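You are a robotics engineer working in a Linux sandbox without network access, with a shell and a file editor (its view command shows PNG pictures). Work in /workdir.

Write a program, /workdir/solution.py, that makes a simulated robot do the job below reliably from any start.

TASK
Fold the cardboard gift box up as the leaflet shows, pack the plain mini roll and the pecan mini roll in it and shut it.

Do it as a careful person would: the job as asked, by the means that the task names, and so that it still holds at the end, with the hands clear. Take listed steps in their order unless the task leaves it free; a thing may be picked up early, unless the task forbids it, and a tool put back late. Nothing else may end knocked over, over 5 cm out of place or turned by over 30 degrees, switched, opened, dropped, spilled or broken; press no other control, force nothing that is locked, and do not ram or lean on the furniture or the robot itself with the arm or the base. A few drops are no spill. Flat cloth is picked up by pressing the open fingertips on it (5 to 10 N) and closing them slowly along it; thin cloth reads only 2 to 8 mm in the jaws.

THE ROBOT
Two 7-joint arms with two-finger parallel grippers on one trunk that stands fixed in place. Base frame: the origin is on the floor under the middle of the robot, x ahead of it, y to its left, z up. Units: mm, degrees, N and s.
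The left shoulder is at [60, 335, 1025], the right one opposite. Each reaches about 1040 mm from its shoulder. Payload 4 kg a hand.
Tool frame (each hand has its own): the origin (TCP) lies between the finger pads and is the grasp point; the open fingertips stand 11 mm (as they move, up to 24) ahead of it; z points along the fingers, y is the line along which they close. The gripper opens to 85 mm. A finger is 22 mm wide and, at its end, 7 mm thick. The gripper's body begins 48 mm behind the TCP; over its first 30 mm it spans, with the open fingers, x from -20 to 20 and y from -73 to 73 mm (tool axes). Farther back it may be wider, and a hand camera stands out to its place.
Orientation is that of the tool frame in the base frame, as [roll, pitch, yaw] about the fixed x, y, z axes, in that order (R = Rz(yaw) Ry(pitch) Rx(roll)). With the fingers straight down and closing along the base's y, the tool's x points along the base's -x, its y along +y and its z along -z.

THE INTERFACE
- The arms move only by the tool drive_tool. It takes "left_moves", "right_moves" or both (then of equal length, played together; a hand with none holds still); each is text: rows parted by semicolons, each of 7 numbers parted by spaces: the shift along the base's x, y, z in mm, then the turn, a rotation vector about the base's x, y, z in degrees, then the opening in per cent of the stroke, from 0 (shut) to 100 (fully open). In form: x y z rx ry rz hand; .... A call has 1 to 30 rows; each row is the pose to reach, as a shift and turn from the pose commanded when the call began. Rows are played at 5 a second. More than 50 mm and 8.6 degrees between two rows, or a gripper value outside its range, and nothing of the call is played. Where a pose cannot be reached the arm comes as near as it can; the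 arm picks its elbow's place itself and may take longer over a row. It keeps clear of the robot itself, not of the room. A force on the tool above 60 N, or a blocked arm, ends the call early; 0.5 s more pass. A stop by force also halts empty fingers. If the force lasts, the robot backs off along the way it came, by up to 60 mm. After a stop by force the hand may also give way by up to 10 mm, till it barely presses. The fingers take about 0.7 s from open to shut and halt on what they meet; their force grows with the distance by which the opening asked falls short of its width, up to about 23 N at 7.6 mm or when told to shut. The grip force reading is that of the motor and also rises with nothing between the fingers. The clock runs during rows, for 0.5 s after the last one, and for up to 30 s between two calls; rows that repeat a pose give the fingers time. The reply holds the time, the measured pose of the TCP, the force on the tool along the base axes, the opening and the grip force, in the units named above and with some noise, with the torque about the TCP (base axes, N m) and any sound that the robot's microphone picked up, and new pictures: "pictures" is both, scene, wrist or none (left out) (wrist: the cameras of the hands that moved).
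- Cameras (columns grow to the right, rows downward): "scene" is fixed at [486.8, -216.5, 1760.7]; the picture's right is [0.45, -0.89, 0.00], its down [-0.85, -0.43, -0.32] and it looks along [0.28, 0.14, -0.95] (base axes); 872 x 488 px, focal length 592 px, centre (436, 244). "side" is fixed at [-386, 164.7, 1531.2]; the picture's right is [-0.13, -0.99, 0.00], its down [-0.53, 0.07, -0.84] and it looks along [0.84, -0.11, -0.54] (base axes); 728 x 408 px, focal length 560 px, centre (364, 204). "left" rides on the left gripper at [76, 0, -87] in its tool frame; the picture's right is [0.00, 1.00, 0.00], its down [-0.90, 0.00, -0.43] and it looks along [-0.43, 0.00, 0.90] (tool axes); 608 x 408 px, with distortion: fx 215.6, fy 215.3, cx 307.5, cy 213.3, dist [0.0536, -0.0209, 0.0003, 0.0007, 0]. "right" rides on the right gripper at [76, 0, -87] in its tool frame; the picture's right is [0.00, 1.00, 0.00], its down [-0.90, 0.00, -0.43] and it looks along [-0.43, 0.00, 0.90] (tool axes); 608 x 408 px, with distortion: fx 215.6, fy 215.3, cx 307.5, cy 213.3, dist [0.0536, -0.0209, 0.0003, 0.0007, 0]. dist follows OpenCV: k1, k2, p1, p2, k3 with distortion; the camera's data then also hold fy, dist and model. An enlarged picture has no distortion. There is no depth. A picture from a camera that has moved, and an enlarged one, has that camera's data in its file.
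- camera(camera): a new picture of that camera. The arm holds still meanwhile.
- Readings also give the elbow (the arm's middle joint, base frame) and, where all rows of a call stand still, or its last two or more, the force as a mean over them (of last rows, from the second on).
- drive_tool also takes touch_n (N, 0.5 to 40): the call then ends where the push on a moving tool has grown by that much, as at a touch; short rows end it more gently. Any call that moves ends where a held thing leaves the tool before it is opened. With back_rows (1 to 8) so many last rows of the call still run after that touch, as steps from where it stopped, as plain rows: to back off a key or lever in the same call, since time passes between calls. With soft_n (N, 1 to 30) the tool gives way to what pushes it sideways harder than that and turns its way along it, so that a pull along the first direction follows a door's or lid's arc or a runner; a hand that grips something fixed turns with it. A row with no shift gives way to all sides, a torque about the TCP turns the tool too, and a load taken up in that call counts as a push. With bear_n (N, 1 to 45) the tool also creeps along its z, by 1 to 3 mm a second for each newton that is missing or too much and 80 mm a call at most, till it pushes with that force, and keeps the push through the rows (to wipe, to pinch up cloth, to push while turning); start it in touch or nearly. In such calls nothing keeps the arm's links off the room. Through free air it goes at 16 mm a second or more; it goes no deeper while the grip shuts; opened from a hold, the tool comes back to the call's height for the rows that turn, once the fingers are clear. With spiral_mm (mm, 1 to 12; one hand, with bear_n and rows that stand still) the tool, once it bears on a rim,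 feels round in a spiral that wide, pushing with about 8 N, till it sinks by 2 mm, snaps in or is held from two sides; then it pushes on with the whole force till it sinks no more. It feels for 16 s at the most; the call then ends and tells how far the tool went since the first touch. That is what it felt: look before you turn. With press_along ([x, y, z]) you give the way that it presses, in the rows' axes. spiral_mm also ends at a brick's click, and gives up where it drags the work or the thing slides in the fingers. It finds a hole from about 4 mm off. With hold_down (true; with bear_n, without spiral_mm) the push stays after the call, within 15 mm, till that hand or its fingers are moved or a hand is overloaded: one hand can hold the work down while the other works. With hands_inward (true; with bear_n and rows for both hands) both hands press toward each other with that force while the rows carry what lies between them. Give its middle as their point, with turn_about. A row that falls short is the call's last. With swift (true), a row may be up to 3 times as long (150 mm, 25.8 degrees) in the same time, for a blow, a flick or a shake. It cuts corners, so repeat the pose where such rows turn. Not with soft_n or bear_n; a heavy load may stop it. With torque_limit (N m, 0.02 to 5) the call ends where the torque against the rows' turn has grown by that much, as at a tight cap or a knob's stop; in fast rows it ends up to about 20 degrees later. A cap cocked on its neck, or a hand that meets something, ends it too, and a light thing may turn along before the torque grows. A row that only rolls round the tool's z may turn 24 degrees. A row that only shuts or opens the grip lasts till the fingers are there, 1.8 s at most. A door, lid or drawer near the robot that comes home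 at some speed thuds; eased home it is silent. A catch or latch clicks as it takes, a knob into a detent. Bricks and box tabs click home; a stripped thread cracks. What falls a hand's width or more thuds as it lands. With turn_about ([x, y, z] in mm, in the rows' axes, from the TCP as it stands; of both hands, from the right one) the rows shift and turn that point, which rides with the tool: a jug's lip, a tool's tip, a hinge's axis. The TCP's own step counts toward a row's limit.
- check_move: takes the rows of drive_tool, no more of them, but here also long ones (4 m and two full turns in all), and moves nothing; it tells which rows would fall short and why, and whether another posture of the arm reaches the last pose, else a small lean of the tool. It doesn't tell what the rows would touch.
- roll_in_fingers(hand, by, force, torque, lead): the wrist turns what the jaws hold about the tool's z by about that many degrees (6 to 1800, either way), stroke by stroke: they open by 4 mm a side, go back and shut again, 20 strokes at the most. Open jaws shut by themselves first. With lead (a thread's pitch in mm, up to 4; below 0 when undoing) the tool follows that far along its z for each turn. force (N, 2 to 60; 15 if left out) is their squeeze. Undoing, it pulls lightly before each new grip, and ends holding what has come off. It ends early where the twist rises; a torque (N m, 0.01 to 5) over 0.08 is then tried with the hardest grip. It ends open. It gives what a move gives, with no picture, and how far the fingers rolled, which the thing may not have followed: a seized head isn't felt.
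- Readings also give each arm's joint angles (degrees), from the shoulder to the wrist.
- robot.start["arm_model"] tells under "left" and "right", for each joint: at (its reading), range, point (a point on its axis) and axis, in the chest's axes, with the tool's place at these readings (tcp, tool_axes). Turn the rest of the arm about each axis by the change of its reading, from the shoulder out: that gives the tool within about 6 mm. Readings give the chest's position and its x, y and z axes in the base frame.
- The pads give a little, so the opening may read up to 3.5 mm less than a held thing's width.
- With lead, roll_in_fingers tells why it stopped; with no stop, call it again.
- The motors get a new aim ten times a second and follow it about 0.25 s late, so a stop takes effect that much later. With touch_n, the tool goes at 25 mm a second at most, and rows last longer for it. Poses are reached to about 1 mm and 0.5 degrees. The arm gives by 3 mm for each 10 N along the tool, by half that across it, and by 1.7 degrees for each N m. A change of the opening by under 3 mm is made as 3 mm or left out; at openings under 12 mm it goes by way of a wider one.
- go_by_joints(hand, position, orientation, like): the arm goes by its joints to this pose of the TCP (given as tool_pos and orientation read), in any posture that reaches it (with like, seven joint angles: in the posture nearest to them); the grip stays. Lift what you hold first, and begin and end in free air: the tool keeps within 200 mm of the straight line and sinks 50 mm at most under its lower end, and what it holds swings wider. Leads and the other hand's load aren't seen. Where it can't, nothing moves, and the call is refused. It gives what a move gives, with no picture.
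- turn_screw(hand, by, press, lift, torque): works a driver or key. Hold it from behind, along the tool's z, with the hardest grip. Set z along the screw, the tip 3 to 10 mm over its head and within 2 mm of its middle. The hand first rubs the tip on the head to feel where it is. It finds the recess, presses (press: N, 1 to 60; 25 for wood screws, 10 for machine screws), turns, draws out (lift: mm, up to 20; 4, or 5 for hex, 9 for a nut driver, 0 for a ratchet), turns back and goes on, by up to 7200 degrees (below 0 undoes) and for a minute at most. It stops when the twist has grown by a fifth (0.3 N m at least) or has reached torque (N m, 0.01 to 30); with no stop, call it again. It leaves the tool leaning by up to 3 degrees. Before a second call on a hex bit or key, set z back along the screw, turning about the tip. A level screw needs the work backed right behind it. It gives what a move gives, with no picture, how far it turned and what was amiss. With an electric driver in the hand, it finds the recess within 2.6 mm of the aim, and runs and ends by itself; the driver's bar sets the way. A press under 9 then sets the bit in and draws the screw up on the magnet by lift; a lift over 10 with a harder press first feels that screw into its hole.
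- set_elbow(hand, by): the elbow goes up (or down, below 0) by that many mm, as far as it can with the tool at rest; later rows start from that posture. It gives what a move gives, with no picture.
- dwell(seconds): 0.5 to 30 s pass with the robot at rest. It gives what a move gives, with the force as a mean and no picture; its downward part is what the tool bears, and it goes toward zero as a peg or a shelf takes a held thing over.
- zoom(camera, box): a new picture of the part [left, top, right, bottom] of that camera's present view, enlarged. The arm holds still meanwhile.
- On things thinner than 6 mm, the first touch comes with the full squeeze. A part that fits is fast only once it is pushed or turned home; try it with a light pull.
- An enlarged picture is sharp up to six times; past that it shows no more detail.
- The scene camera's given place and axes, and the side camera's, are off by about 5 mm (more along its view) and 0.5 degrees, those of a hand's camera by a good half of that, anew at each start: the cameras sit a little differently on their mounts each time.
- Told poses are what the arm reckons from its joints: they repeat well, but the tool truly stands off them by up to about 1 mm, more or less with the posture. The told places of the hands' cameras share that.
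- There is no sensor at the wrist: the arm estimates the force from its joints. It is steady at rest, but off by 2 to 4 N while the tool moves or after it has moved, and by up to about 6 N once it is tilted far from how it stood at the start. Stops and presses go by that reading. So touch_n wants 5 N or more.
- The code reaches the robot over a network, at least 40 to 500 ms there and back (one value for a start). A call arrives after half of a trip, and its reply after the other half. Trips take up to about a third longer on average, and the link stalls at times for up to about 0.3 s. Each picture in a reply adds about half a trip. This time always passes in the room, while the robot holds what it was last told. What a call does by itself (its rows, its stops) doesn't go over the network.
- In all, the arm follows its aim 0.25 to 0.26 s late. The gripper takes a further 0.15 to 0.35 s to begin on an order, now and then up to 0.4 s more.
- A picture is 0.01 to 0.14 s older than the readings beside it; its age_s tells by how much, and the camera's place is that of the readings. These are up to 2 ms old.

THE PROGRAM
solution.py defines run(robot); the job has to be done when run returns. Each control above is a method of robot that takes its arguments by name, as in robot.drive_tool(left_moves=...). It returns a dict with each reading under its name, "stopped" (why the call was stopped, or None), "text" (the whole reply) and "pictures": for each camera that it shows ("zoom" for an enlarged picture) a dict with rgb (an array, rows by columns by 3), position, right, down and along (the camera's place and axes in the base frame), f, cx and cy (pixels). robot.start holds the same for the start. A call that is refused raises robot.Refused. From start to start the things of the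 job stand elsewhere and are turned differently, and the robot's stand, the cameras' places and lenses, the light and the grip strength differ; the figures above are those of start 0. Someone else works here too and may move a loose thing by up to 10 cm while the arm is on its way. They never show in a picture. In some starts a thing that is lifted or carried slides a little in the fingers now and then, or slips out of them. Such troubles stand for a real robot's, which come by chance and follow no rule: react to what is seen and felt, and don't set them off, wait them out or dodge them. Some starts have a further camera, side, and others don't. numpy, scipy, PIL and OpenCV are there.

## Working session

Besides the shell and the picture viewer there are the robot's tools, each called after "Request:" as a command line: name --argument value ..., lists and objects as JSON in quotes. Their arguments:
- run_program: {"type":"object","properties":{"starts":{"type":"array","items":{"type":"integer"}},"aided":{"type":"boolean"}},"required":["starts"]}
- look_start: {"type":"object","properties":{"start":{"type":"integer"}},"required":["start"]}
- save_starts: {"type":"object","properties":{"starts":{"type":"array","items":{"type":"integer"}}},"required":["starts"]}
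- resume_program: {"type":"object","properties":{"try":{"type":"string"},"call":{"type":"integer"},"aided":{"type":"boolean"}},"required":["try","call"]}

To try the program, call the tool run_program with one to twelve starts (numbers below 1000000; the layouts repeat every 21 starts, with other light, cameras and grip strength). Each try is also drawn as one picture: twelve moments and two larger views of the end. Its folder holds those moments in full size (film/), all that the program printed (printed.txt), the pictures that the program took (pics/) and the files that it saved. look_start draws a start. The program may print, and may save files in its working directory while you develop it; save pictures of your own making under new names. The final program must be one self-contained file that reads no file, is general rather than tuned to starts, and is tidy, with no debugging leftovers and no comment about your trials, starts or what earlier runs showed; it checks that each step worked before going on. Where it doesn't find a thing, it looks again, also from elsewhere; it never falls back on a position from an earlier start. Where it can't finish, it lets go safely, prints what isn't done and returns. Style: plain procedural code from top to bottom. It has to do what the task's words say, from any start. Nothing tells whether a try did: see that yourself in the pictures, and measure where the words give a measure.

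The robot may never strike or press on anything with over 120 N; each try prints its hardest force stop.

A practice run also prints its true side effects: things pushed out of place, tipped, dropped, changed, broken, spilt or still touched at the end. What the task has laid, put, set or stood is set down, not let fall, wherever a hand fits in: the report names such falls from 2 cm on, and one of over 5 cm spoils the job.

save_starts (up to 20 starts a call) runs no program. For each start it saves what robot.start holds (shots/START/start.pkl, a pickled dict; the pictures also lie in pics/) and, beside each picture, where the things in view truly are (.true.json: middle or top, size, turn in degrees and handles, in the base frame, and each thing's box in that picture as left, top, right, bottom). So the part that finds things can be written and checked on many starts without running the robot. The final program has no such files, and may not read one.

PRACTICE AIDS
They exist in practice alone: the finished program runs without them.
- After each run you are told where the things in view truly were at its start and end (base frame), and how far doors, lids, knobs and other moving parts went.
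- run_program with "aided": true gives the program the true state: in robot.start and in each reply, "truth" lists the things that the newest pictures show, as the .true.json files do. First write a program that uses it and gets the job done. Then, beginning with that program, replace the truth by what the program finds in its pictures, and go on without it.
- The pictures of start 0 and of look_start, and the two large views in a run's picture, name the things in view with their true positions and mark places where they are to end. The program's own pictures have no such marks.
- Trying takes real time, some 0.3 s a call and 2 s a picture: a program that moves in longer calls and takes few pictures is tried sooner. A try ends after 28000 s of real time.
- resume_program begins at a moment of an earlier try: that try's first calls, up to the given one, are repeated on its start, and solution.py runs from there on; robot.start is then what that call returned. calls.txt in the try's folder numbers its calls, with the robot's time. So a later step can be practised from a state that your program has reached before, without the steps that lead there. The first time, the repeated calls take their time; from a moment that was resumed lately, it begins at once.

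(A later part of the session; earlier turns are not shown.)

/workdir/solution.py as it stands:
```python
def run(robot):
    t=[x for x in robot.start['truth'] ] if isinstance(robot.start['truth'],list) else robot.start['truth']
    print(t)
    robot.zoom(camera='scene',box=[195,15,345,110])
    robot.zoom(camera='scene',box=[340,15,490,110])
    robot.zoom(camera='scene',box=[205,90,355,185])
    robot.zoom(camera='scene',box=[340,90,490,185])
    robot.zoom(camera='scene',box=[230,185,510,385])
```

View /workdir/my/leaf.png

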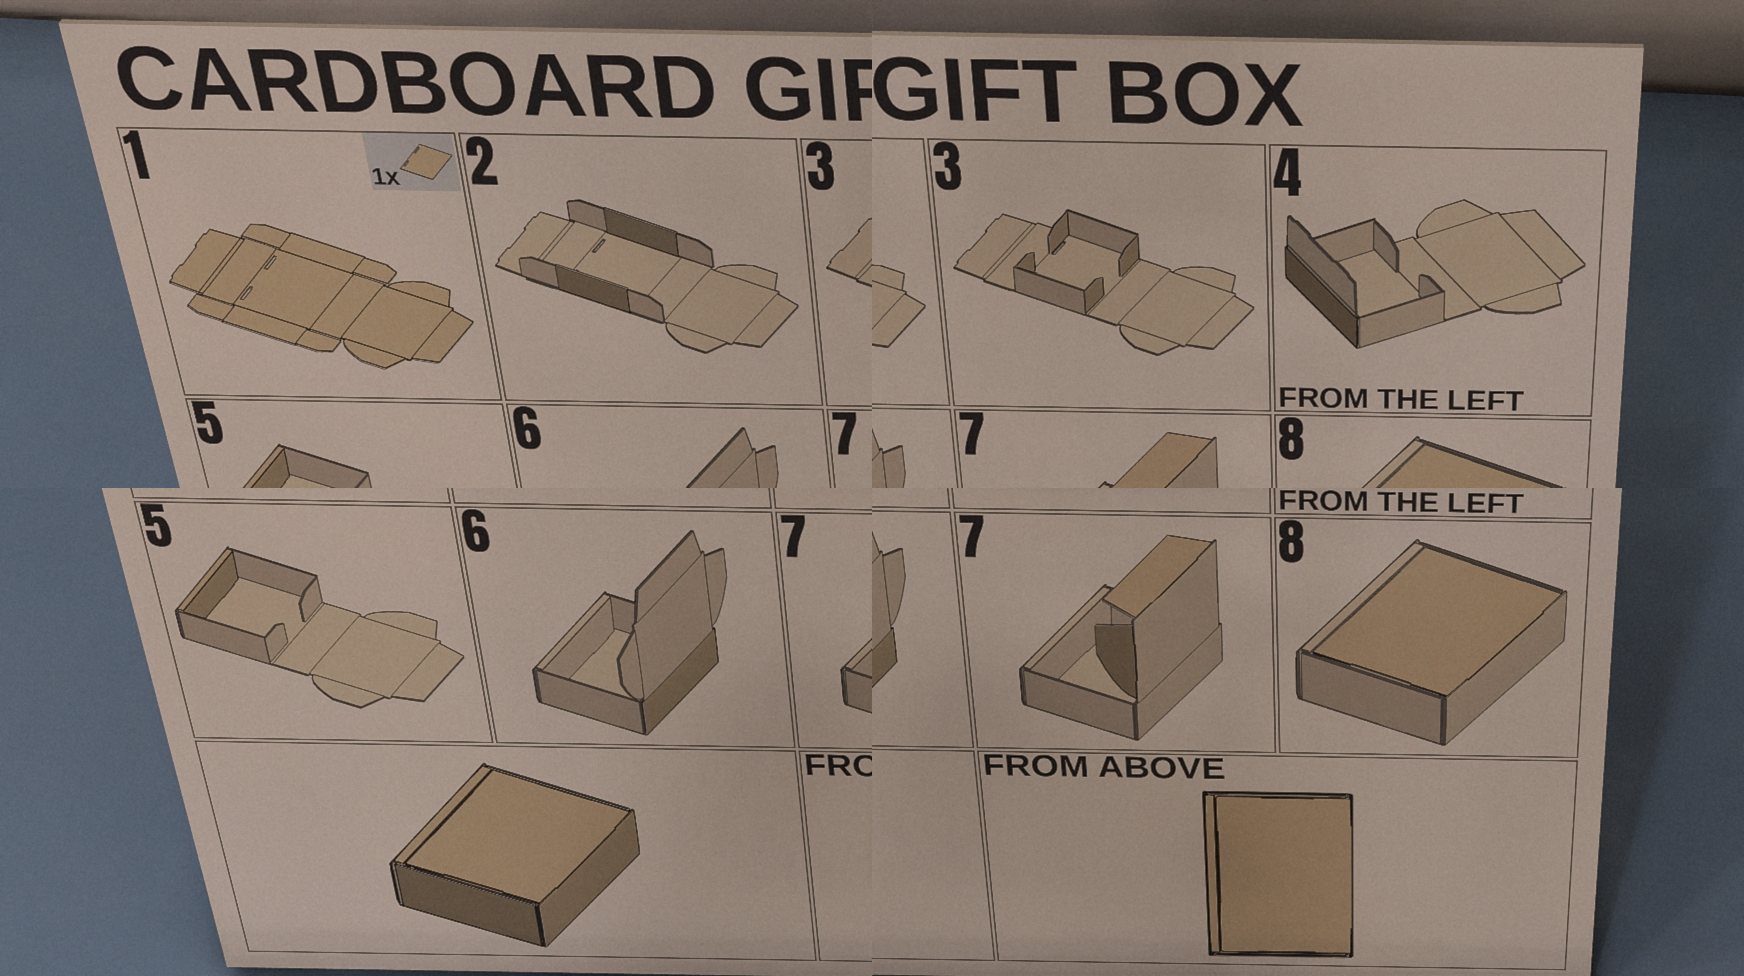

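View /workdir/runs/003_start3/pics/005_zoom.png

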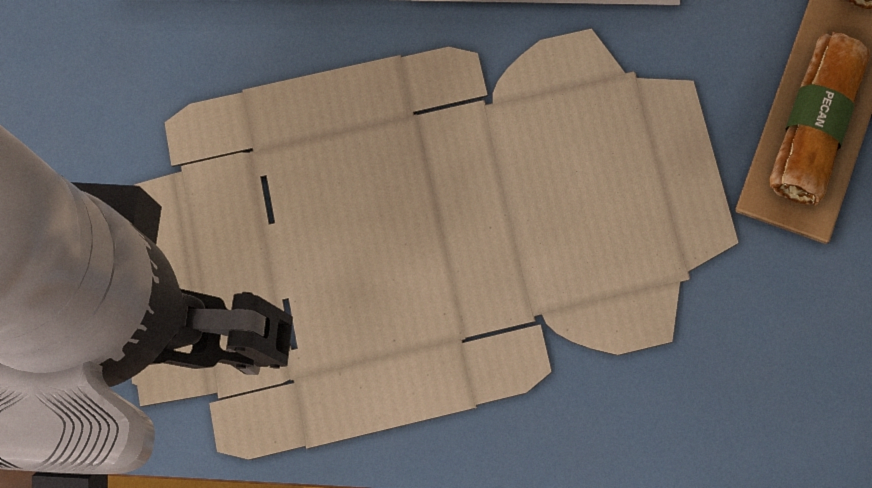

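```bash
cd /workdir; cat > my/geo.py <<'E'
import json,glob,pickle
import numpy as np, cv2
np.set_printoptions(precision=2,suppress=True,linewidth=150)
S=[]
for s in range(21):
    T={}
    for f in glob.glob(f'shots/{s}/pics/*.true.json'):
        for t in json.load(open(f))['things']: T[t['name']]=t
    P={}
    for n,t in T.items():
        if 'box' not in n: continue
        n=n.replace('cardboard gift box','').strip()
        for k in('centre','pivot','top'):
            if k in t: P[n+':'+k]=np.array(t[k][:2])
        if 'handles' in t: P[n+':h']=np.array(t['handles'][0][:2])
    S.append((P,np.array(T['cardboard gift box']['centre'][:2]),np.radians(T['cardboard gift box']['yaw'])))
R=lambda a:np.array([[np.cos(a),-np.sin(a)],[np.sin(a),np.cos(a)]])
poses=[(c,a) for _,c,a in S]
for it in range(10):
    M={}
    for (P,_,_),(c,a) in zip(S,poses):
        for k,p in P.items(): M.setdefault(k,[]).append(R(a).T@(p-c))
    m={k:np.mean(v,0) for k,v in M.items()}
    off=m[':centre'].copy()
    da=np.arctan2(*(m['lid flap:pivot']-m['inner wall:pivot']))
    m={k:R(da)@(v-off) for k,v in m.items()}
    poses=[]
    for P,_,_ in S:
        A=np.array([m[k] for k in P]);B=np.array(list(P.values()))
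        A0=A-A.mean(0);B0=B-B.mean(0)
        a=np.arctan2((A0[:,0]*B0[:,1]-A0[:,1]*B0[:,0]).sum(),(A0*B0).sum())
        poses.append((B.mean(0)-R(a)@A.mean(0),a))
for k in sorted(m): print(k,m[k],np.std(M[k],0),len(M[k]))
pickle.dump((m,poses),open('my/geo.pkl','wb'))
# rectified average
acc=[]
for s in range(21):
    d=pickle.load(open(f'shots/{s}/start.pkl','rb'))['pictures']['scene']
    c,a=poses[s]
    print(s,c,np.degrees(a).round(1))
d=json.load(open('runs/003_start3/pics/005_zoom.json'));print(d)
E
python3 my/geo.py
```

```text
:centre [0. 0.] [0.37 0.21] 21
back wall:centre [-0.09 86.35] [0.23 0.29] 20
back wall:pivot [-0.07 61.74] [0.27 0.28] 20
front wall:centre [ -0.12 -86.24] [0.26 0.27] 19
front wall:pivot [  0.03 -61.56] [0.25 0.22] 19
inner wall:centre [   0.09 -141.51] [0.22 0.3 ] 11
inner wall:h [  -0.07 -157.49] [0.23 0.21] 11
inner wall:pivot [  -0.01 -117.22] [0.21 0.3 ] 11
inside:top [-0.07  1.77] [0.25 0.33] 21
left back ear:centre [-108.45   85.82] [0.27 0.3 ] 16
left back ear:h [-98.69 106.86] [0.26 0.22] 16
left back ear:pivot [-109.34   58.16] [0.28 0.23] 16
left front ear:centre [-108.57  -87.45] [0.27 0.25] 16
left front ear:h [ -98.66 -110.17] [0.27 0.29] 16
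left front ear:pivot [-109.16  -58.15] [0.32 0.26] 16
left lid wing:centre [-97.57 170.11] [0.24 0.2 ] 14
left lid wing:h [-112.61  181.79] [0.3  0.34] 14
left lid wing:pivot [-79.54 167.52] [0.28 0.28] 14
left side:centre [-108.82    0.  ] [0.21 0.23] 19
left side:pivot [-84.08   0.01] [0.31 0.29] 19
lid flap:centre [ -0.1 243.8] [0.23 0.34] 18
lid flap:h [ -0.13 256.82] [0.32 0.31] 18
lid flap:pivot [ -0.01 223.76] [0.26 0.28] 18
lid:centre [ -0.01 167.38] [0.26 0.28] 19
lid:pivot [ -0.03 110.59] [0.28 0.3 ] 19
right back ear:centre [108.43  85.82] [0.31 0.22] 20
right back ear:h [104.21 106.74] [0.32 0.28] 20
right back ear:pivot [109.13  58.33] [0.32 0.25] 20
right front ear:centre [108.52 -87.37] [0.29 0.3 ] 14
right front ear:h [ 104.32 -110.19] [0.32 0.2 ] 14
right front ear:pivot [109.16 -58.12] [0.24 0.37] 14
right lid wing:centre [ 97.4  170.38] [0.27 0.26] 20
right lid wing:h [112.43 181.76] [0.28 0.29] 20
right lid wing:pivot [ 79.46 167.5 ] [0.23 0.29] 20
right side:centre [108.57   0.06] [0.22 0.29] 19
right side:pivot [83.96  0.15] [0.25 0.25] 19
wall top:centre [  -0.03 -114.  ] [0.23 0.3 ] 15
wall top:pivot [  -0.06 -110.55] [0.26 0.28] 15
0 [560.77  26.17] 11.6
1 [534.06 -48.65] 59.2
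2 [637.04 270.68] 52.1
3 [613.58 179.2 ] -163.4
4 [582.67 -18.38] -170.3
5 [641.87 235.98] 158.4
6 [545.64  -9.78] -107.1
7 [532.37 -79.65] 37.2
8 [606.03 230.21] -175.5
9 [ 452.55 -200.63] -27.8
10 [528.53 321.26] 42.2
11 [ 401.5  -216.12] 151.4
12 [559.31  87.6 ] 93.0
13 [611.67  58.79] 28.8
14 [ 439.19 -251.48] 37.6
15 [645.26 218.21] -157.0
16 [577.84 218.53] -132.1
17 [581.65  94.64] 68.8
18 [488.11 153.06] 57.6
19 [696.59 270.05] 47.4
20 [571.18 162.05] 12.1
{'position': [386.0, 8.6, 1743.9], 'right': [0.0516, -0.9987, 0.0], 'down': [-0.9539, -0.0493, -0.2962], 'along': [0.2958, 0.0153, -0.9551], 'f': 1444.2, 'cx': 597.0, 'cy': 144.0, 'age_s': 0.078}
```

```bash
cd /workdir; mkdir -p src; cat > src/xlib.py <<'E'
import numpy as np, pickle
from scipy.spatial.transform import Rotation as Rot
np.set_printoptions(precision=1,suppress=True,linewidth=200)
HANDS=('left','right')
S={}
def unit(v):
    v=np.asarray(v,float); return v/np.linalg.norm(v)
def frame(z,y):
    z=unit(z); y=np.asarray(y,float); y=unit(y-z*(y@z)); return np.column_stack([np.cross(y,z),y,z])
def rot(axis,deg): return Rot.from_rotvec(unit(axis)*np.radians(deg)).as_matrix()
def meas(h):
    r=S['r']; return np.array(r[h+'_tool_pos'],float),Rot.from_euler('xyz',r[h+'_orientation'],degrees=True).as_matrix()
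def init(robot):
    S['robot']=robot; S['r']=robot.start; S['T']={}
    for h in HANDS:
        g=robot.start[h+'_grip_width']/0.85
        S[h]=[*meas(h),min(100,g) if g>3 else 0]
    note(robot.start)
def note(r):
    if 'left_tool_pos' in r: S['r']=r
    for t in r.get('truth') or []:
        S['T'][t['name'].replace('cardboard gift box','').strip()]=dict(t,time=r.get('time'))
    return r
def angles(r=None):
    r=r or S['r']
    out=[]
    for t in r.get('truth') or []:
        n=t['name'].replace('cardboard gift box','').strip()
        if 'now' in t and abs(t['now'])>0.4: out.append('%s=%.0f'%(n,t['now']))
        if n=='': out.insert(0,'box %s yaw %s tilt %s'%(t['centre'],t['yaw'],t['tilt']))
    return ', '.join(out)
def look(cam='scene',tag=''):
    r=note(S['robot'].camera(camera=cam)); print('  LOOK',tag,angles(r)); return r
def interp(a,b,step=45,turn=8,n=1):
    rv=Rot.from_matrix(b[1]@a[1].T).as_rotvec()
    n=int(max(n,np.ceil(np.linalg.norm(b[0]-a[0])/step),np.ceil(np.degrees(np.linalg.norm(rv))/turn)))
    return [[a[0]+(b[0]-a[0])*k/n,Rot.from_rotvec(rv*k/n).as_matrix()@a[1],b[2]] for k in range(1,n+1)]
def rows(h,poses):
    p0,R0,_=S[h]
    return ';'.join(' '.join('%.2f'%x for x in [*(p-p0),*np.degrees(Rot.from_matrix(R@R0.T).as_rotvec()),g]) for p,R,g in poses)
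def play(tag='',pictures='none',quiet=False,**kw):
    P={h:list(kw.pop(h)) for h in HANDS if h in kw}
    n=max(len(v) for v in P.values())
    for h in P: P[h]+= [P[h][-1]]*(n-len(P[h]))
    for i in range(0,n,30):
        r=note(S['robot'].drive_tool(**{h+'_moves':rows(h,P[h][i:i+30]) for h in P},pictures=pictures if i+30>=n else 'none',**kw))
        for h in P:
            S[h]=list(P[h][i:i+30][-1])
            if r['stopped'] or 'bear_n' in kw or 'soft_n' in kw: S[h][:2]=meas(h)
        extra=[l for l in r['text'].split('\n') if not l.startswith(('left_','right_','chest','time','truth'))]
        if not quiet or r['stopped'] or extra:
            print('%s t=%.1f'%(tag,r['time']),*['| %s tcp%s err%s F%s w%.1f gf%.1f'%(h[0],inbox(meas(h)[0]),meas(h)[0]-P[h][i:i+30][-1][0],S['B'][1].T@r[h+'_contact_force'],r[h+'_grip_width'],r[h+'_grip_force']) for h in P],r['stopped'] or '',extra or '',angles(r))
        if r['stopped']: break
    return r
def line(h,*targets,step=45,turn=8,n=1):
    a=S[h]; out=[]
    for b in targets:
        b=[a[i] if b[i] is None else b[i] for i in range(3)]
        out+=interp(a,b,step,turn,n); a=b
    return out
def go(h,*targets,step=45,turn=8,n=1,**kw): return play(**{h:line(h,*targets,step=step,turn=turn,n=n)},**kw)
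def setbox(x,y,yaw): S['B']=(np.array([x,y,740.]),rot([0,0,1],yaw))
def inbox(p): return S['B'][1].T@(p-S['B'][0])
def W(p): return S['B'][0]+S['B'][1]@np.asarray(p,float)
def pose(p,R,g,off=(0,0,0)):
    Rw=S['B'][1]@R
    return [W(p)-Rw@np.asarray(off,float),Rw,g]
E
cat > mk.sh <<'E'
#!/bin/bash
cat "$@" > /workdir/solution.py
E
chmod +x mk.sh
cat > src/e1.py <<'E'
def run(robot):
    init(robot); setbox(577.84,218.53,-132.1)
    robot.zoom(camera='scene',box=[165,130,330,330])
    robot.zoom(camera='scene',box=[310,130,475,330])
    robot.zoom(camera='scene',box=[165,130,475,330])
    # hold
    Rl=frame([0.35,0,-1],[0,-1,0])
    go('left',pose([-55,0,100],Rl,0,(0,0,24)),tag='hover')
    go('left',pose([-55,0,12],Rl,0,(0,0,24)),tag='near')
    go('left',pose([-55,0,-5],Rl,0,(0,0,24)),touch_n=6,step=3,tag='touch')
    go('left',[None,None,None],n=5,bear_n=12,hold_down=True,tag='hold')
    Rr=frame([0,0,-1],[-1,0,0])
    go('right',pose([150,0,150],Rr,0,(0,0,24)),tag='hover')
    go('right',pose([150,0,10],Rr,0,(0,0,24)),tag='near',pictures='both')
    go('right',pose([150,0,-5],Rr,0,(0,0,24)),touch_n=6,step=2,tag='touch')
    print(S['r']['text'])
    note(robot.dwell(seconds=0.5)); print(S['r']['text'])
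E
./mk.sh src/xlib.py src/e1.py
```

```text
(no output)
```

Request:
run_program --starts '[16]' --aided true

```text
start 16: the program ran to its end; ended at 14 s after 11 calls; force stops 0; side effects: gift box is still touched; picture: runs/004_start16/film.png
truly, at the start (base frame, mm): cardboard gift box middle [578.0, 219.0, 741.0], turned -132.0 degrees; plain mini roll middle [978.0, -135.0, 767.0], turned 85.0 degrees; cardboard gift box inside top [579.0, 217.0, 743.0], turned -132.0 degrees; pecan mini roll middle [992.0, 24.0, 767.0], turned 85.0 degrees; cardboard gift box wall top middle [493.0, 295.0, 741.0], turned to -0.0 degrees (shut 90.0, open 0.0); cardboard gift box front wall middle [514.0, 276.0, 741.0], turned to -0.0 degrees (shut 90.0, open 0.0); cardboard gift box inner wall middle [473.0, 313.0, 741.0], turned to -0.0 degrees (shut 90.0, open 0.0); cardboard gift box right front ear middle [440.0, 197.0, 741.0], turned to -0.0 degrees (shut 90.0, open 0.0); cardboard gift box right side middle [505.0, 138.0, 741.0], turned to 0.0 degrees (shut 90.0, open 0.0); cardboard gift box left front ear middle [586.0, 358.0, 741.0], turned to -0.0 degrees (shut 90.0, open 0.0); cardboard gift box left side middle [651.0, 299.0, 741.0], turned to 0.0 degrees (shut 90.0, open 0.0); cardboard gift box back wall middle [642.0, 161.0, 741.0], turned to -0.0 degrees (shut 90.0, open 0.0); cardboard gift box right back ear middle [569.0, 81.0, 741.0], turned to 0.0 degrees (shut 90.0, open 0.0); cardboard gift box right lid wing middle [639.0, 32.0, 741.0], turned to 0.0 degrees (shut 90.0, open 0.0); cardboard gift box left back ear middle [714.0, 241.0, 741.0], turned to 0.0 degrees (shut 90.0, open 0.0); leaflet middle [809.0, 365.0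, 873.0], turned -43.0 degrees
truly, at the end (base frame, mm): cardboard gift box middle [578.0, 218.0, 741.0], turned -132.0 degrees; plain mini roll middle [978.0, -135.0, 767.0], turned 85.0 degrees; cardboard gift box inside top [579.0, 217.0, 743.0], turned -132.0 degrees; pecan mini roll middle [992.0, 24.0, 767.0], turned 85.0 degrees; cardboard gift box right side middle [505.0, 138.0, 742.0], turned to 0.0 degrees (shut 90.0, open 0.0); cardboard gift box left side middle [651.0, 299.0, 741.0], turned to 0.0 degrees (shut 90.0, open 0.0); cardboard gift box right back ear middle [569.0, 80.0, 741.0], turned to 0.0 degrees (shut 90.0, open 0.0); cardboard gift box right front ear middle [440.0, 197.0, 742.0], turned to -0.0 degrees (shut 90.0, open 0.0); cardboard gift box left back ear middle [714.0, 241.0, 741.0], turned to 0.0 degrees (shut 90.0, open 0.0); cardboard gift box left front ear middle [586.0, 358.0, 742.0], turned to 0.0 degrees (shut 90.0, open 0.0); cardboard gift box front wall middle [514.0, 276.0, 742.0], turned to 0.0 degrees (shut 90.0, open 0.0); cardboard gift box back wall middle [642.0, 161.0, 741.0], turned to 0.0 degrees (shut 90.0, open 0.0); cardboard gift box wall top middle [493.0, 295.0, 742.0], turned to -0.0 degrees (shut 90.0, open 0.0); cardboard gift box inner wall middle [473.0, 313.0, 742.0], turned to -0.0 degrees (shut 90.0, open 0.0); cardboard gift box left lid wing middle [769.0, 177.0, 742.0], turned to 0.0 degrees (shut 90.0, open 0.0); cardboard gift box right lid wing middle [639.0, 32.0, 742.0], turned to -0.0 degrees (shut 90.0, open 0.0)
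truly, parts that move: cardboard gift box wall top turns from 90 (shut) to 0 (open) degrees: -0 at the start, -0 to -0 on the way, -0 at the end; cardboard gift box front wall turns from 90 (shut) to 0 (open) degrees: -0 at the start, -0 to -0 on the way, 0 at the end; cardboard gift box inner wall turns from 90 (shut) to 0 (open) degrees: -0 at the start, -0 to -0 on the way, -0 at the end; cardboard gift box right front ear turns from 90 (shut) to 0 (open) degrees: -0 at the start, -0 to -0 on the way, -0 at the end; cardboard gift box right side turns from 90 (shut) to 0 (open) degrees: 0 at the start, 0 to 0 on the way, 0 at the end; cardboard gift box left front ear turns from 90 (shut) to 0 (open) degrees: -0 at the start, -0 to -0 on the way, 0 at the end; cardboard gift box left side turns from 90 (shut) to 0 (open) degrees: 0 at the start, 0 to 0 on the way, 0 at the end; cardboard gift box back wall turns from 90 (shut) to 0 (open) degrees: -0 at the start, -0 to -0 on the way, 0 at the end
[149.6  -0.1  34.6] err[0.2 0.4 0.6] F[0.2 1.  1.3] w0.0 gf26.0  ["right joints allow a turn about the tool's z of: [300.0, -110.0]"] box [578.0, 218.0, 741.0] yaw -132.0 tilt 0
touch t=13.2 | r tcp[150.6  -0.1  23.9] err[-0.5 -0.3  4.9] F[0.5 0.2 1.8] w0.0 gf25.5 stopped in row 8 (right hand): the force on the tool changed by as much as was asked; the commanded pose now lies on the row's line, as far along as the tool got ["right joints allow a turn about the tool's z of: [300.0, -110.0]", "stopped in row 8 (right hand): the force on the tool changed by as much as was asked; the commanded pose now lies on the row's line, as far along as the tool got"] box [578.0, 218.0, 741.0] yaw -132.0 tilt 0
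time: 13.2
left_tool_pos: [619.8, 264.6, 768.9]
left_orientation: [-179.7, -18.9, -132.0]
left_contact_force: [-0.8, 0.7, 12.9]
left_still pressing with: 12
left_moment: [0.11, 0.16, -0.19]
left_grip_width: 0.0
left_grip_force: 32.1
left_joint angles: [151.8, -78.1, 108.7, 65.3, 52.1, 81.7, 102.0]
left_elbow: [428.0, 511.7, 1118.1]
right_tool_pos: [476.8, 106.9, 763.9]
right_orientation: [179.9, 0.2, 137.8]
right_contact_force: [-0.2, -0.5, 1.8]
right_moment: [0.14, -0.03, -0.02]
right_grip_width: 0.0
right_grip_force: 25.5
right_joint angles: [38.9, 57.5, -15.4, 69.5, 16.1, 54.9, 81.1]
right_elbow: [339.0, -111.9, 1251.9]
right joints allow a turn about the tool's z of: [300.0, -110.0]
chest position: [-0.3, -0.1, 1024.9]
chest axes: [[1.0, 0.0, 0.0003], [0.0, 1.0, 0.0001], [-0.0003, -0.0001, 1.0]]
stopped in row 8 (right hand): the force on the tool changed by as much as was asked; the commanded pose now lies on the row's line, as far along as the tool got
time: 14.3
left_tool_pos: [619.8, 264.6, 768.9]
left_orientation: [-179.7, -18.9, -132.0]
left_contact_force: [-0.7, 0.7, 12.8]
left_mean force: [-0.74, 0.72, 12.89]
left_still pressing with: 12
left_moment: [0.09, 0.17, -0.2]
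left_grip_width: 0.0
left_grip_force: 32.0
left_joint angles: [151.8, -78.1, 108.7, 65.3, 52.1, 81.7, 102.0]
left_elbow: [428.0, 511.7, 1118.1]
right_tool_pos: [477.0, 107.1, 764.0]
right_orientation: [179.9, 0.2, 137.8]
right_contact_force: [-0.1, -0.2, 1.2]
right_mean force: [-0.09, -0.22, 1.23]
right_moment: [0.14, -0.04, -0.02]
right_grip_width: 0.0
right_grip_force: 25.6
right_joint angles: [39.0, 57.5, -15.3, 69.5, 16.1, 54.9, 81.0]
right_elbow: [339.0, -111.9, 1251.9]
chest position: [-0.3, -0.1, 1024.9]
chest axes: [[1.0, 0.0, 0.0003], [0.0, 1.0, 0.0001], [-0.0003, -0.0001, 1.0]]
```

```bash
cd /workdir; d=$(ls -d runs/* | tail -1); cat $d/printed.txt; cat $d/calls.txt; ls $d/pics
```

```text
hover t=2.7 | l tcp[-62.8  -0.3 122.2] err[-0.3  0.1 -0.5] F[0.2 0.1 0. ] w0.0 gf24.9  ["left joints allow a turn about the tool's z of: [80.0, -310.0]"] box [578.0, 219.0, 741.0] yaw -132.0 tilt 0
near t=3.7 | l tcp[-62.2   0.4  34. ] err[-0.2 -0.8 -0.7] F[ 0.2  0.6 -1. ] w0.0 gf24.6  ["left joints allow a turn about the tool's z of: [80.0, -310.0]"] box [578.0, 219.0, 741.0] yaw -132.0 tilt 0
touch t=5.2 | l tcp[-62.5   0.3  29.3] err[-0.1 -0.5 11.6] F[0.9 0.8 0.6] w0.0 gf32.1 stopped in row 5 (left hand): the force on the tool changed by as much as was asked; the commanded pose now lies on the row's line, as far along as the tool got ["left joints allow a turn about the tool's z of: [80.0, -310.0]", "stopped in row 5 (left hand): the force on the tool changed by as much as was asked; the commanded pose now lies on the row's line, as far along as the tool got"] box [578.0, 219.0, 741.0] yaw -132.0 tilt 0
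hold t=6.8 | l tcp[-62.3   0.2  28.9] err[-0.1 -0.1 -0.4] F[-0.1 -1.2 12.8] w0.0 gf32.3  ["left joints allow a turn about the tool's z of: [80.0, -310.0]"] box [578.0, 218.0, 741.0] yaw -132.0 tilt 0
hover t=9.2 | r tcp[150.1  -0.5 174.2] err[-0.4  0.3  0.2] F[1.9 0.5 1.1] w0.0 gf25.4  ["right joints allow a turn about the tool's z of: [290.0, -110.0]"] box [578.0, 218.0, 741.0] yaw -132.0 tilt 0
near t=10.6 | r tcp[149.6  -0.1  34.6] err[0.2 0.4 0.6] F[0.2 1.  1.3] w0.0 gf26.0  ["right joints allow a turn about the tool's z of: [300.0, -110.0]"] box [578.0, 218.0, 741.0] yaw -132.0 tilt 0
touch t=13.2 | r tcp[150.6  -0.1  23.9] err[-0.5 -0.3  4.9] F[0.5 0.2 1.8] w0.0 gf25.5 stopped in row 8 (right hand): the force on the tool changed by as much as was asked; the commanded pose now lies on the row's line, as far along as the tool got ["right joints allow a turn about the tool's z of: [300.0, -110.0]", "stopped in row 8 (right hand): the force on the tool changed by as much as was asked; the commanded pose now lies on the row's line, as far along as the tool got"] box [578.0, 218.0, 741.0] yaw -132.0 tilt 0
time: 13.2
left_tool_pos: [619.8, 264.6, 768.9]
left_orientation: [-179.7, -18.9, -132.0]
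left_contact_force: [-0.8, 0.7, 12.9]
left_still pressing with: 12
left_moment: [0.11, 0.16, -0.19]
left_grip_width: 0.0
left_grip_force: 32.1
left_joint angles: [151.8, -78.1, 108.7, 65.3, 52.1, 81.7, 102.0]
left_elbow: [428.0, 511.7, 1118.1]
right_tool_pos: [476.8, 106.9, 763.9]
right_orientation: [179.9, 0.2, 137.8]
right_contact_force: [-0.2, -0.5, 1.8]
right_moment: [0.14, -0.03, -0.02]
right_grip_width: 0.0
right_grip_force: 25.5
right_joint angles: [38.9, 57.5, -15.4, 69.5, 16.1, 54.9, 81.1]
right_elbow: [339.0, -111.9, 1251.9]
right joints allow a turn about the tool's z of: [300.0, -110.0]
chest position: [-0.3, -0.1, 1024.9]
chest axes: [[1.0, 0.0, 0.0003], [0.0, 1.0, 0.0001], [-0.0003, -0.0001, 1.0]]
stopped in row 8 (right hand): the force on the tool changed by as much as was asked; the commanded pose now lies on the row's line, as far along as the tool got
time: 14.3
left_tool_pos: [619.8, 264.6, 768.9]
left_orientation: [-179.7, -18.9, -132.0]
left_contact_force: [-0.7, 0.7, 12.8]
left_mean force: [-0.74, 0.72, 12.89]
left_still pressing with: 12
left_moment: [0.09, 0.17, -0.2]
left_grip_width: 0.0
left_grip_force: 32.0
left_joint angles: [151.8, -78.1, 108.7, 65.3, 52.1, 81.7, 102.0]
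left_elbow: [428.0, 511.7, 1118.1]
right_tool_pos: [477.0, 107.1, 764.0]
right_orientation: [179.9, 0.2, 137.8]
right_contact_force: [-0.1, -0.2, 1.2]
right_mean force: [-0.09, -0.22, 1.23]
right_moment: [0.14, -0.04, -0.02]
right_grip_width: 0.0
right_grip_force: 25.6
right_joint angles: [39.0, 57.5, -15.3, 69.5, 16.1, 54.9, 81.0]
right_elbow: [339.0, -111.9, 1251.9]
chest position: [-0.3, -0.1, 1024.9]
chest axes: [[1.0, 0.0, 0.0003], [0.0, 1.0, 0.0001], [-0.0003, -0.0001, 1.0]]
1 0.1 s zoom
2 0.3 s zoom
3 0.5 s zoom
4 2.7 s drive_tool
5 3.7 s drive_tool
6 5.2 s drive_tool
7 6.8 s drive_tool
8 9.2 s drive_tool
9 10.6 s drive_tool
10 13.2 s drive_tool
11 14.3 s dwell
000_left.json
000_left.png
000_right.json
000_right.png
000_scene.json
000_scene.png
000_side.json
000_side.png
001_zoom.json
001_zoom.png
002_zoom.json
002_zoom.png
003_zoom.json
003_zoom.png
010_right.json
010_right.png
010_scene.json
010_scene.png
```

```bash
cd /workdir; cat > my/rect.py <<'E'
import json,numpy as np,cv2
d='runs/004_start16/pics/'
c=np.array([577.84,218.53]);a=np.radians(-132.1)
k=3.5
U,V=np.meshgrid(np.arange(-150*k,150*k)/k,np.arange(-180*k,280*k)/k,indexing='ij')
P=np.stack([c[0]+np.cos(a)*U-np.sin(a)*V,c[1]+np.sin(a)*U+np.cos(a)*V,U*0+743],-1)
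cam=json.load(open(d+'003_zoom.json'));im=cv2.imread(d+'003_zoom.png')
Q=P-cam['position'];z=Q@cam['along']
x=Q@cam['right']/z*cam['f']+cam['cx']-0.5;y=Q@cam['down']/z*cam['f']+cam['cy']-0.5
out=cv2.remap(im,x.astype('f4'),y.astype('f4'),cv2.INTER_CUBIC)
out=cv2.convertScaleAbs(out,alpha=1.5)
for u in range(-140,150,20):
    cv2.putText(out,str(u),(0,int((u+150)*k)+4),0,0.4,(0,255,255))
    for v in range(-160,280,20): cv2.drawMarker(out,(int((v+180)*k),int((u+150)*k)),(0,0,255),0,5)
for v in range(-160,280,20): cv2.putText(out,str(v),(int((v+180)*k)-10,12),0,0.4,(0,255,255))
cv2.imwrite('my/rect.png',out)
E
python3 my/rect.py
```

```text
(no output)
```

View /workdir/my/rect.png

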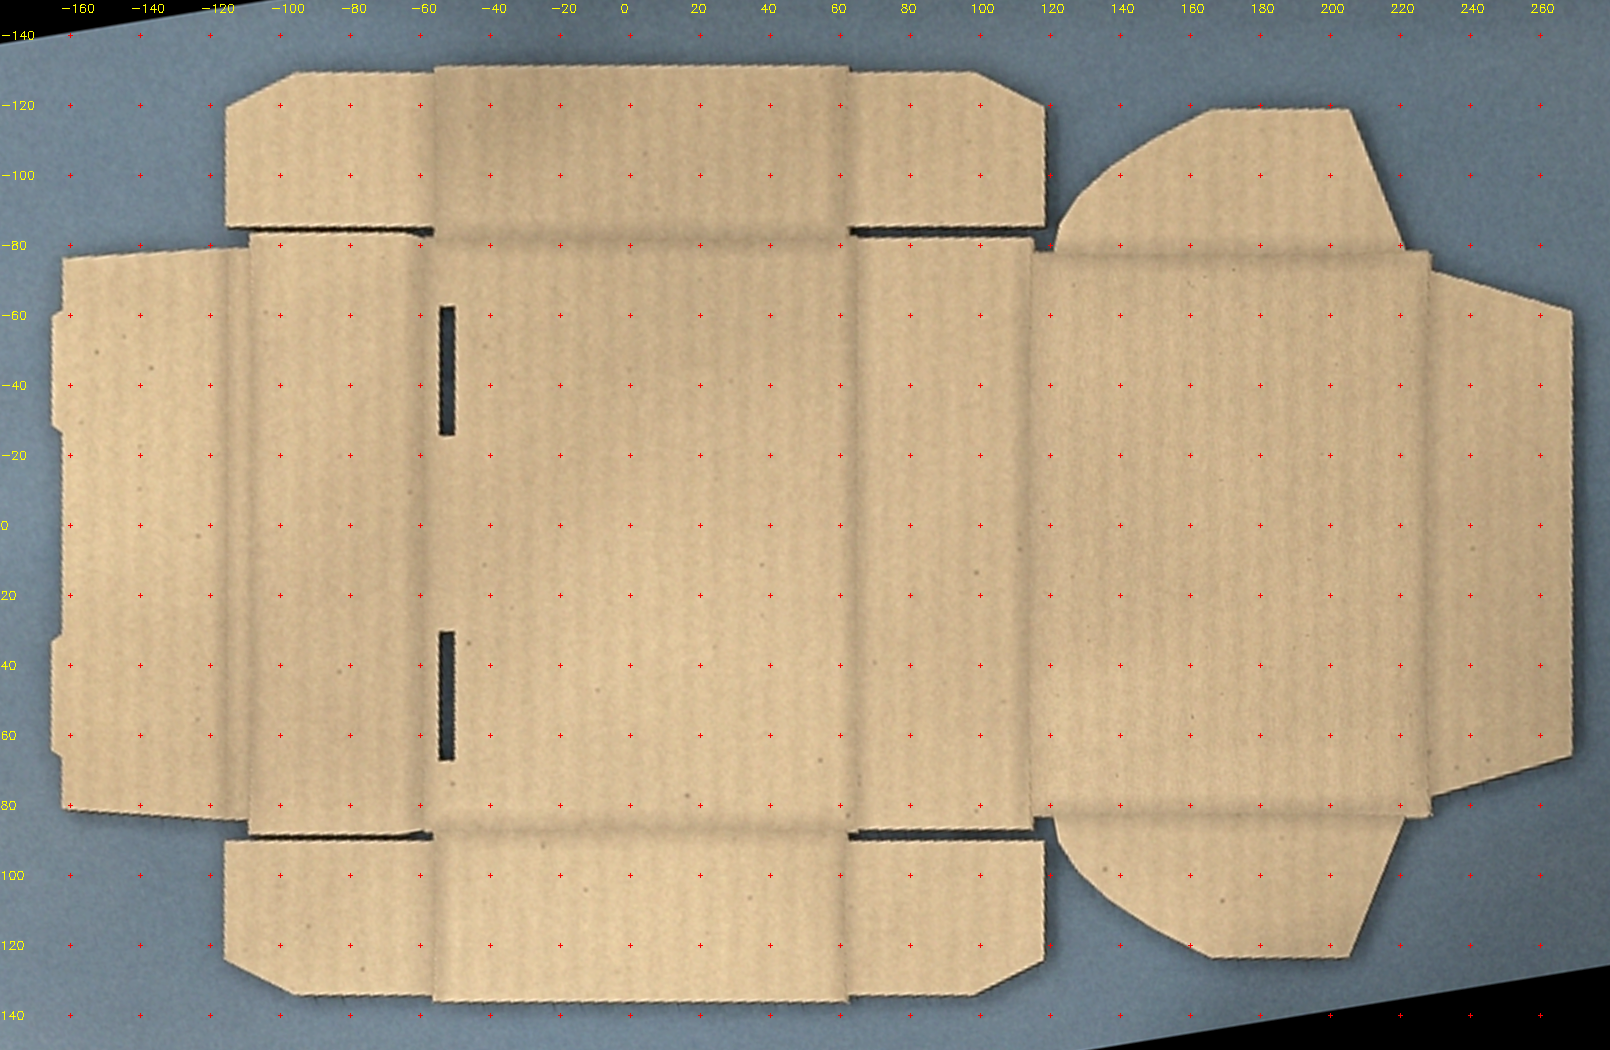

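View /workdir/runs/004_start16/film.png

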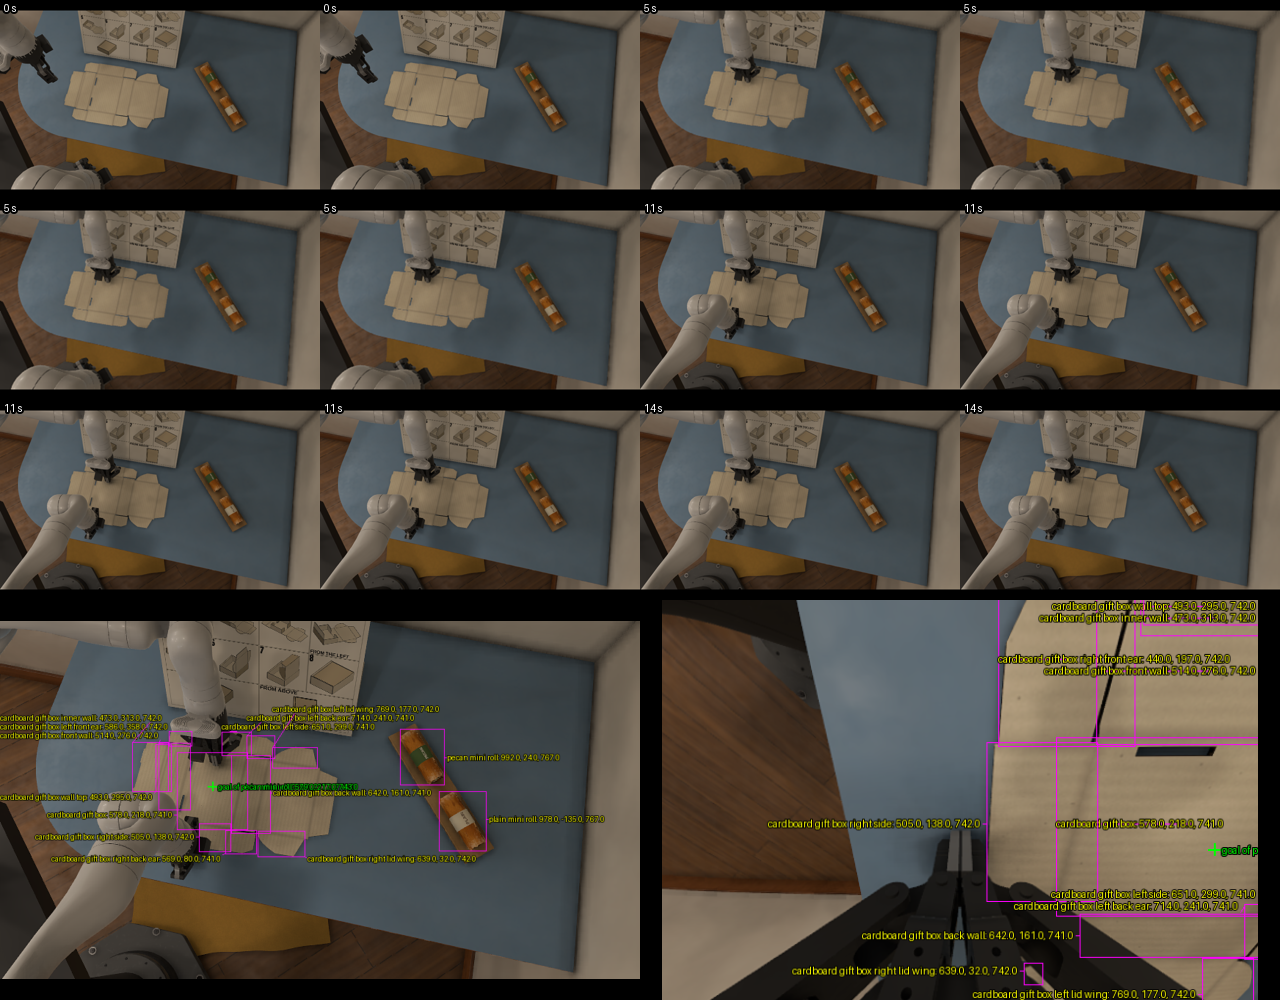

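```bash
cd /workdir; python3 - <<'E'
s=open('src/xlib.py').read()
s=s.replace("HANDS=(","import builtins\nLOG=open('log.txt','w')\ndef print(*a): builtins.print(*a,file=LOG,flush=True)\nHANDS=(")
s=s.replace("not l.startswith(('left_','right_','chest','time','truth'))","not l.startswith(('left_','right_','chest','time','truth','stopped')) and 'joints allow' not in l")
s=s.replace("r['stopped'] or '',extra","(r['stopped'] or '')[:75],extra")
s=s.replace("""        if 'now' in t and abs(t['now'])>0.4: out.append('%s=%.0f'%(n,t['now']))""","""        if 'now' in t and abs(t['now'])>0.6: out.append('%s=%.0f'%(SH[n],t['now']))""")
s=s.replace("S={}\n","S={}\nSH={'left side':'LS','right side':'RS','left front ear':'LFE','right front ear':'RFE','left back ear':'LBE','right back ear':'RBE','front wall':'FW','wall top':'WT','inner wall':'IW','back wall':'BW','lid':'LID','lid flap':'FL','left lid wing':'LW','right lid wing':'RW'}\n",1)
s=s.replace("out.insert(0,'box %s yaw %s tilt %s'%(t['centre'],t['yaw'],t['tilt']))","out.insert(0,'box(%d %d %d y%d t%d)'%(*t['centre'],t['yaw'],t['tilt']))")
s=s.replace("return ', '.join(out)","return ' '.join(out)")
open('src/xlib.py','w').write(s)
E
cat > last.sh <<'E'
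#!/bin/bash
cd /workdir; d=$(ls -dt runs/* | head -1); echo $d; cat $d/log.txt $d/printed.txt
E
chmod +x last.sh
cat > src/e2.py <<'E'
def run(robot):
    init(robot); setbox(577.84,218.53,-132.1)
    Rr=frame([0,0,-1],[-1,0,0]); o=(0,7,24)
    go('right',pose([137,0,0.8],Rr,0,o),tag='near')
    go('right',pose([129,0,0.8],Rr,0,o),touch_n=5,step=1,tag='edge')
    u0=inbox(S['right'][0])[0]-7
    L=u0-84-0.5
    for a in (0,5,10,20,30,45,60):
        t=np.radians(a)
        go('right',pose([84+L*np.cos(t)+1.5*np.sin(t),0,0.8+L*np.sin(t)*0.85],Rr,0,o),step=3,tag='a%d'%a)
    go('right',pose([160,0,50],Rr,0,o),tag='away')
    for u in (84,70,55,45):
        z=22
        go('right',pose([150,0,12],Rr,0,o),tag='down',quiet=True)
        go('right',pose([110,0,z],Rr,0,o),pose([u,0,z],Rr,0,o),step=6,tag='push%d'%u)
        go('right',pose([150,0,12],Rr,0,o),step=10,tag='back')
        break
    note(robot.dwell(seconds=10)); print(angles())
    look()
E
./mk.sh src/xlib.py src/e2.py
```

```text
(no output)
```

Request:
resume_program --try "004_start16" --call 11 --aided true

```text
start 16: the program ran to its end; ended at 43 s after 15 calls; force stops 0; side effects: gift box is still touched; picture: runs/005_start16/film.png
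truly, at the start (base frame, mm): cardboard gift box middle [578.0, 219.0, 741.0], turned -132.0 degrees; plain mini roll middle [978.0, -135.0, 767.0], turned 85.0 degrees; cardboard gift box inside top [579.0, 217.0, 743.0], turned -132.0 degrees; pecan mini roll middle [992.0, 24.0, 767.0], turned 85.0 degrees; cardboard gift box wall top middle [493.0, 295.0, 741.0], turned to -0.0 degrees (shut 90.0, open 0.0); cardboard gift box front wall middle [514.0, 276.0, 741.0], turned to -0.0 degrees (shut 90.0, open 0.0); cardboard gift box inner wall middle [473.0, 313.0, 741.0], turned to -0.0 degrees (shut 90.0, open 0.0); cardboard gift box right front ear middle [440.0, 197.0, 741.0], turned to -0.0 degrees (shut 90.0, open 0.0); cardboard gift box right side middle [505.0, 138.0, 741.0], turned to 0.0 degrees (shut 90.0, open 0.0); cardboard gift box left front ear middle [586.0, 358.0, 741.0], turned to -0.0 degrees (shut 90.0, open 0.0); cardboard gift box left side middle [651.0, 299.0, 741.0], turned to 0.0 degrees (shut 90.0, open 0.0); cardboard gift box back wall middle [642.0, 161.0, 741.0], turned to -0.0 degrees (shut 90.0, open 0.0); cardboard gift box right back ear middle [569.0, 81.0, 741.0], turned to 0.0 degrees (shut 90.0, open 0.0); cardboard gift box right lid wing middle [639.0, 32.0, 741.0], turned to 0.0 degrees (shut 90.0, open 0.0); cardboard gift box left back ear middle [714.0, 241.0, 741.0], turned to 0.0 degrees (shut 90.0, open 0.0); leaflet middle [809.0, 365.0, 873.0], turned -43.0 degrees
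truly, at the end (base frame, mm): cardboard gift box middle [578.0, 218.0, 741.0], turned -132.0 degrees; plain mini roll middle [978.0, -135.0, 767.0], turned 85.0 degrees; cardboard gift box inside top [579.0, 217.0, 743.0], turned -132.0 degrees; pecan mini roll middle [992.0, 24.0, 767.0], turned 85.0 degrees; cardboard gift box left side middle [651.0, 299.0, 741.0], turned to 0.1 degrees (shut 90.0, open 0.0); cardboard gift box right side middle [505.0, 138.0, 742.0], turned to 0.0 degrees (shut 90.0, open 0.0); cardboard gift box left back ear middle [714.0, 241.0, 742.0], turned to 0.0 degrees (shut 90.0, open 0.0); cardboard gift box left front ear middle [586.0, 357.0, 742.0], turned to 0.0 degrees (shut 90.0, open 0.0); cardboard gift box right back ear middle [569.0, 80.0, 742.0], turned to 0.1 degrees (shut 90.0, open 0.0); cardboard gift box right front ear middle [440.0, 196.0, 742.0], turned to 0.0 degrees (shut 90.0, open 0.0); cardboard gift box front wall middle [514.0, 276.0, 742.0], turned to 0.0 degrees (shut 90.0, open 0.0); cardboard gift box back wall middle [642.0, 160.0, 741.0], turned to 0.0 degrees (shut 90.0, open 0.0); cardboard gift box wall top middle [493.0, 295.0, 742.0], turned to -0.0 degrees (shut 90.0, open 0.0); cardboard gift box inner wall middle [473.0, 313.0, 742.0], turned to -0.0 degrees (shut 90.0, open 0.0); cardboard gift box left lid wing middle [769.0, 177.0, 741.0], turned to 0.0 degrees (shut 90.0, open 0.0); cardboard gift box lid middle [702.0, 106.0, 742.0], turned to -0.0 degrees (shut 90.0, open 0.0)
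truly, parts that move: cardboard gift box wall top turns from 90 (shut) to 0 (open) degrees: -0 at the start, -0 to -0 on the way, -0 at the end; cardboard gift box front wall turns from 90 (shut) to 0 (open) degrees: -0 at the start, -0 to -0 on the way, 0 at the end; cardboard gift box inner wall turns from 90 (shut) to 0 (open) degrees: -0 at the start, -0 to -0 on the way, -0 at the end; cardboard gift box right front ear turns from 90 (shut) to 0 (open) degrees: -0 at the start, -0 to -0 on the way, 0 at the end; cardboard gift box right side turns from 90 (shut) to 0 (open) degrees: 0 at the start, -0.1 to 0 on the way, 0 at the end; cardboard gift box left front ear turns from 90 (shut) to 0 (open) degrees: -0 at the start, -0 to -0 on the way, 0 at the end; cardboard gift box left side turns from 90 (shut) to 0 (open) degrees: 0 at the start, 0 to 0.1 on the way, 0.1 at the end; cardboard gift box back wall turns from 90 (shut) to 0 (open) degrees: -0 at the start, -0 to -0 on the way, 0 at the end
```

```bash
/workdir/last.sh
```

```text
runs/005_start16
near t=15.1 | r tcp[143.4   0.4  24.9] err[0.7 0.2 0.1] F[ 0.5 -0.6  0.8] w0.0 gf25.4   box(578 218 741 y-132 t0)
edge t=17.6 | r tcp[136.8   0.4  26.7] err[-0.3 -0.8  1.9] F[-1.6 -0.3  3.1] w0.0 gf25.8 stopped in row 9 (right hand): the force on the tool changed by as much as   box(578 218 741 y-132 t0)
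a0 t=18.4 | r tcp[136.9  -0.1  26.1] err[-0.5 -0.4  1.3] F[2.7 0.6 6.5] w0.0 gf25.3   box(578 218 741 y-132 t0)
a5 t=19.4 | r tcp[136.9  -0.1  26.5] err[-0.5 -0.4 -1.7] F[0.  0.6 2.7] w0.0 gf25.3   box(578 218 741 y-132 t0)
a10 t=20.4 | r tcp[136.1  -0.2  28.8] err[-0.4 -0.  -2.7] F[-0.2 -0.7  0.2] w0.0 gf26.0   box(578 218 741 y-132 t0)
a20 t=21.6 | r tcp[134.2  -1.1  36.1] err[-1.   0.6 -1.9] F[ 0.5 -0.5  0. ] w0.0 gf25.8   box(578 218 741 y-132 t0)
a30 t=22.8 | r tcp[131.3  -0.7  42. ] err[-0.7  0.2 -2. ] F[0.3 0.8 0.1] w0.0 gf25.8   box(578 218 741 y-132 t0)
a45 t=24.2 | r tcp[124.1  -0.7  49.7] err[-0.6  0.4 -2.3] F[0.6 1.2 1.7] w0.0 gf25.8   box(578 218 741 y-132 t0)
a60 t=25.6 | r tcp[115.4  -0.5  55.5] err[-0.7 -0.  -2.6] F[1.  1.2 1.4] w0.0 gf25.4   box(578 218 741 y-132 t0)
away t=26.6 | r tcp[167.4  -0.4  72.4] err[-0.6 -0.  -1.6] F[-0.1  0.4  1. ] w0.0 gf25.3   box(578 218 741 y-132 t0)
push84 t=30.6 | r tcp[91.6 -0.9 43.4] err[-1.   0.2 -2.6] F[0.5 1.  0.5] w0.0 gf25.0   box(578 218 741 y-132 t0)
back t=32.6 | r tcp[157.6  -0.2  33.8] err[-0.6 -0.3 -2.2] F[0.9 0.  0.6] w0.0 gf25.2   box(578 218 741 y-132 t0)
box(578 218 741 y-132 t0)
  LOOK  box(578 218 741 y-132 t0)
```

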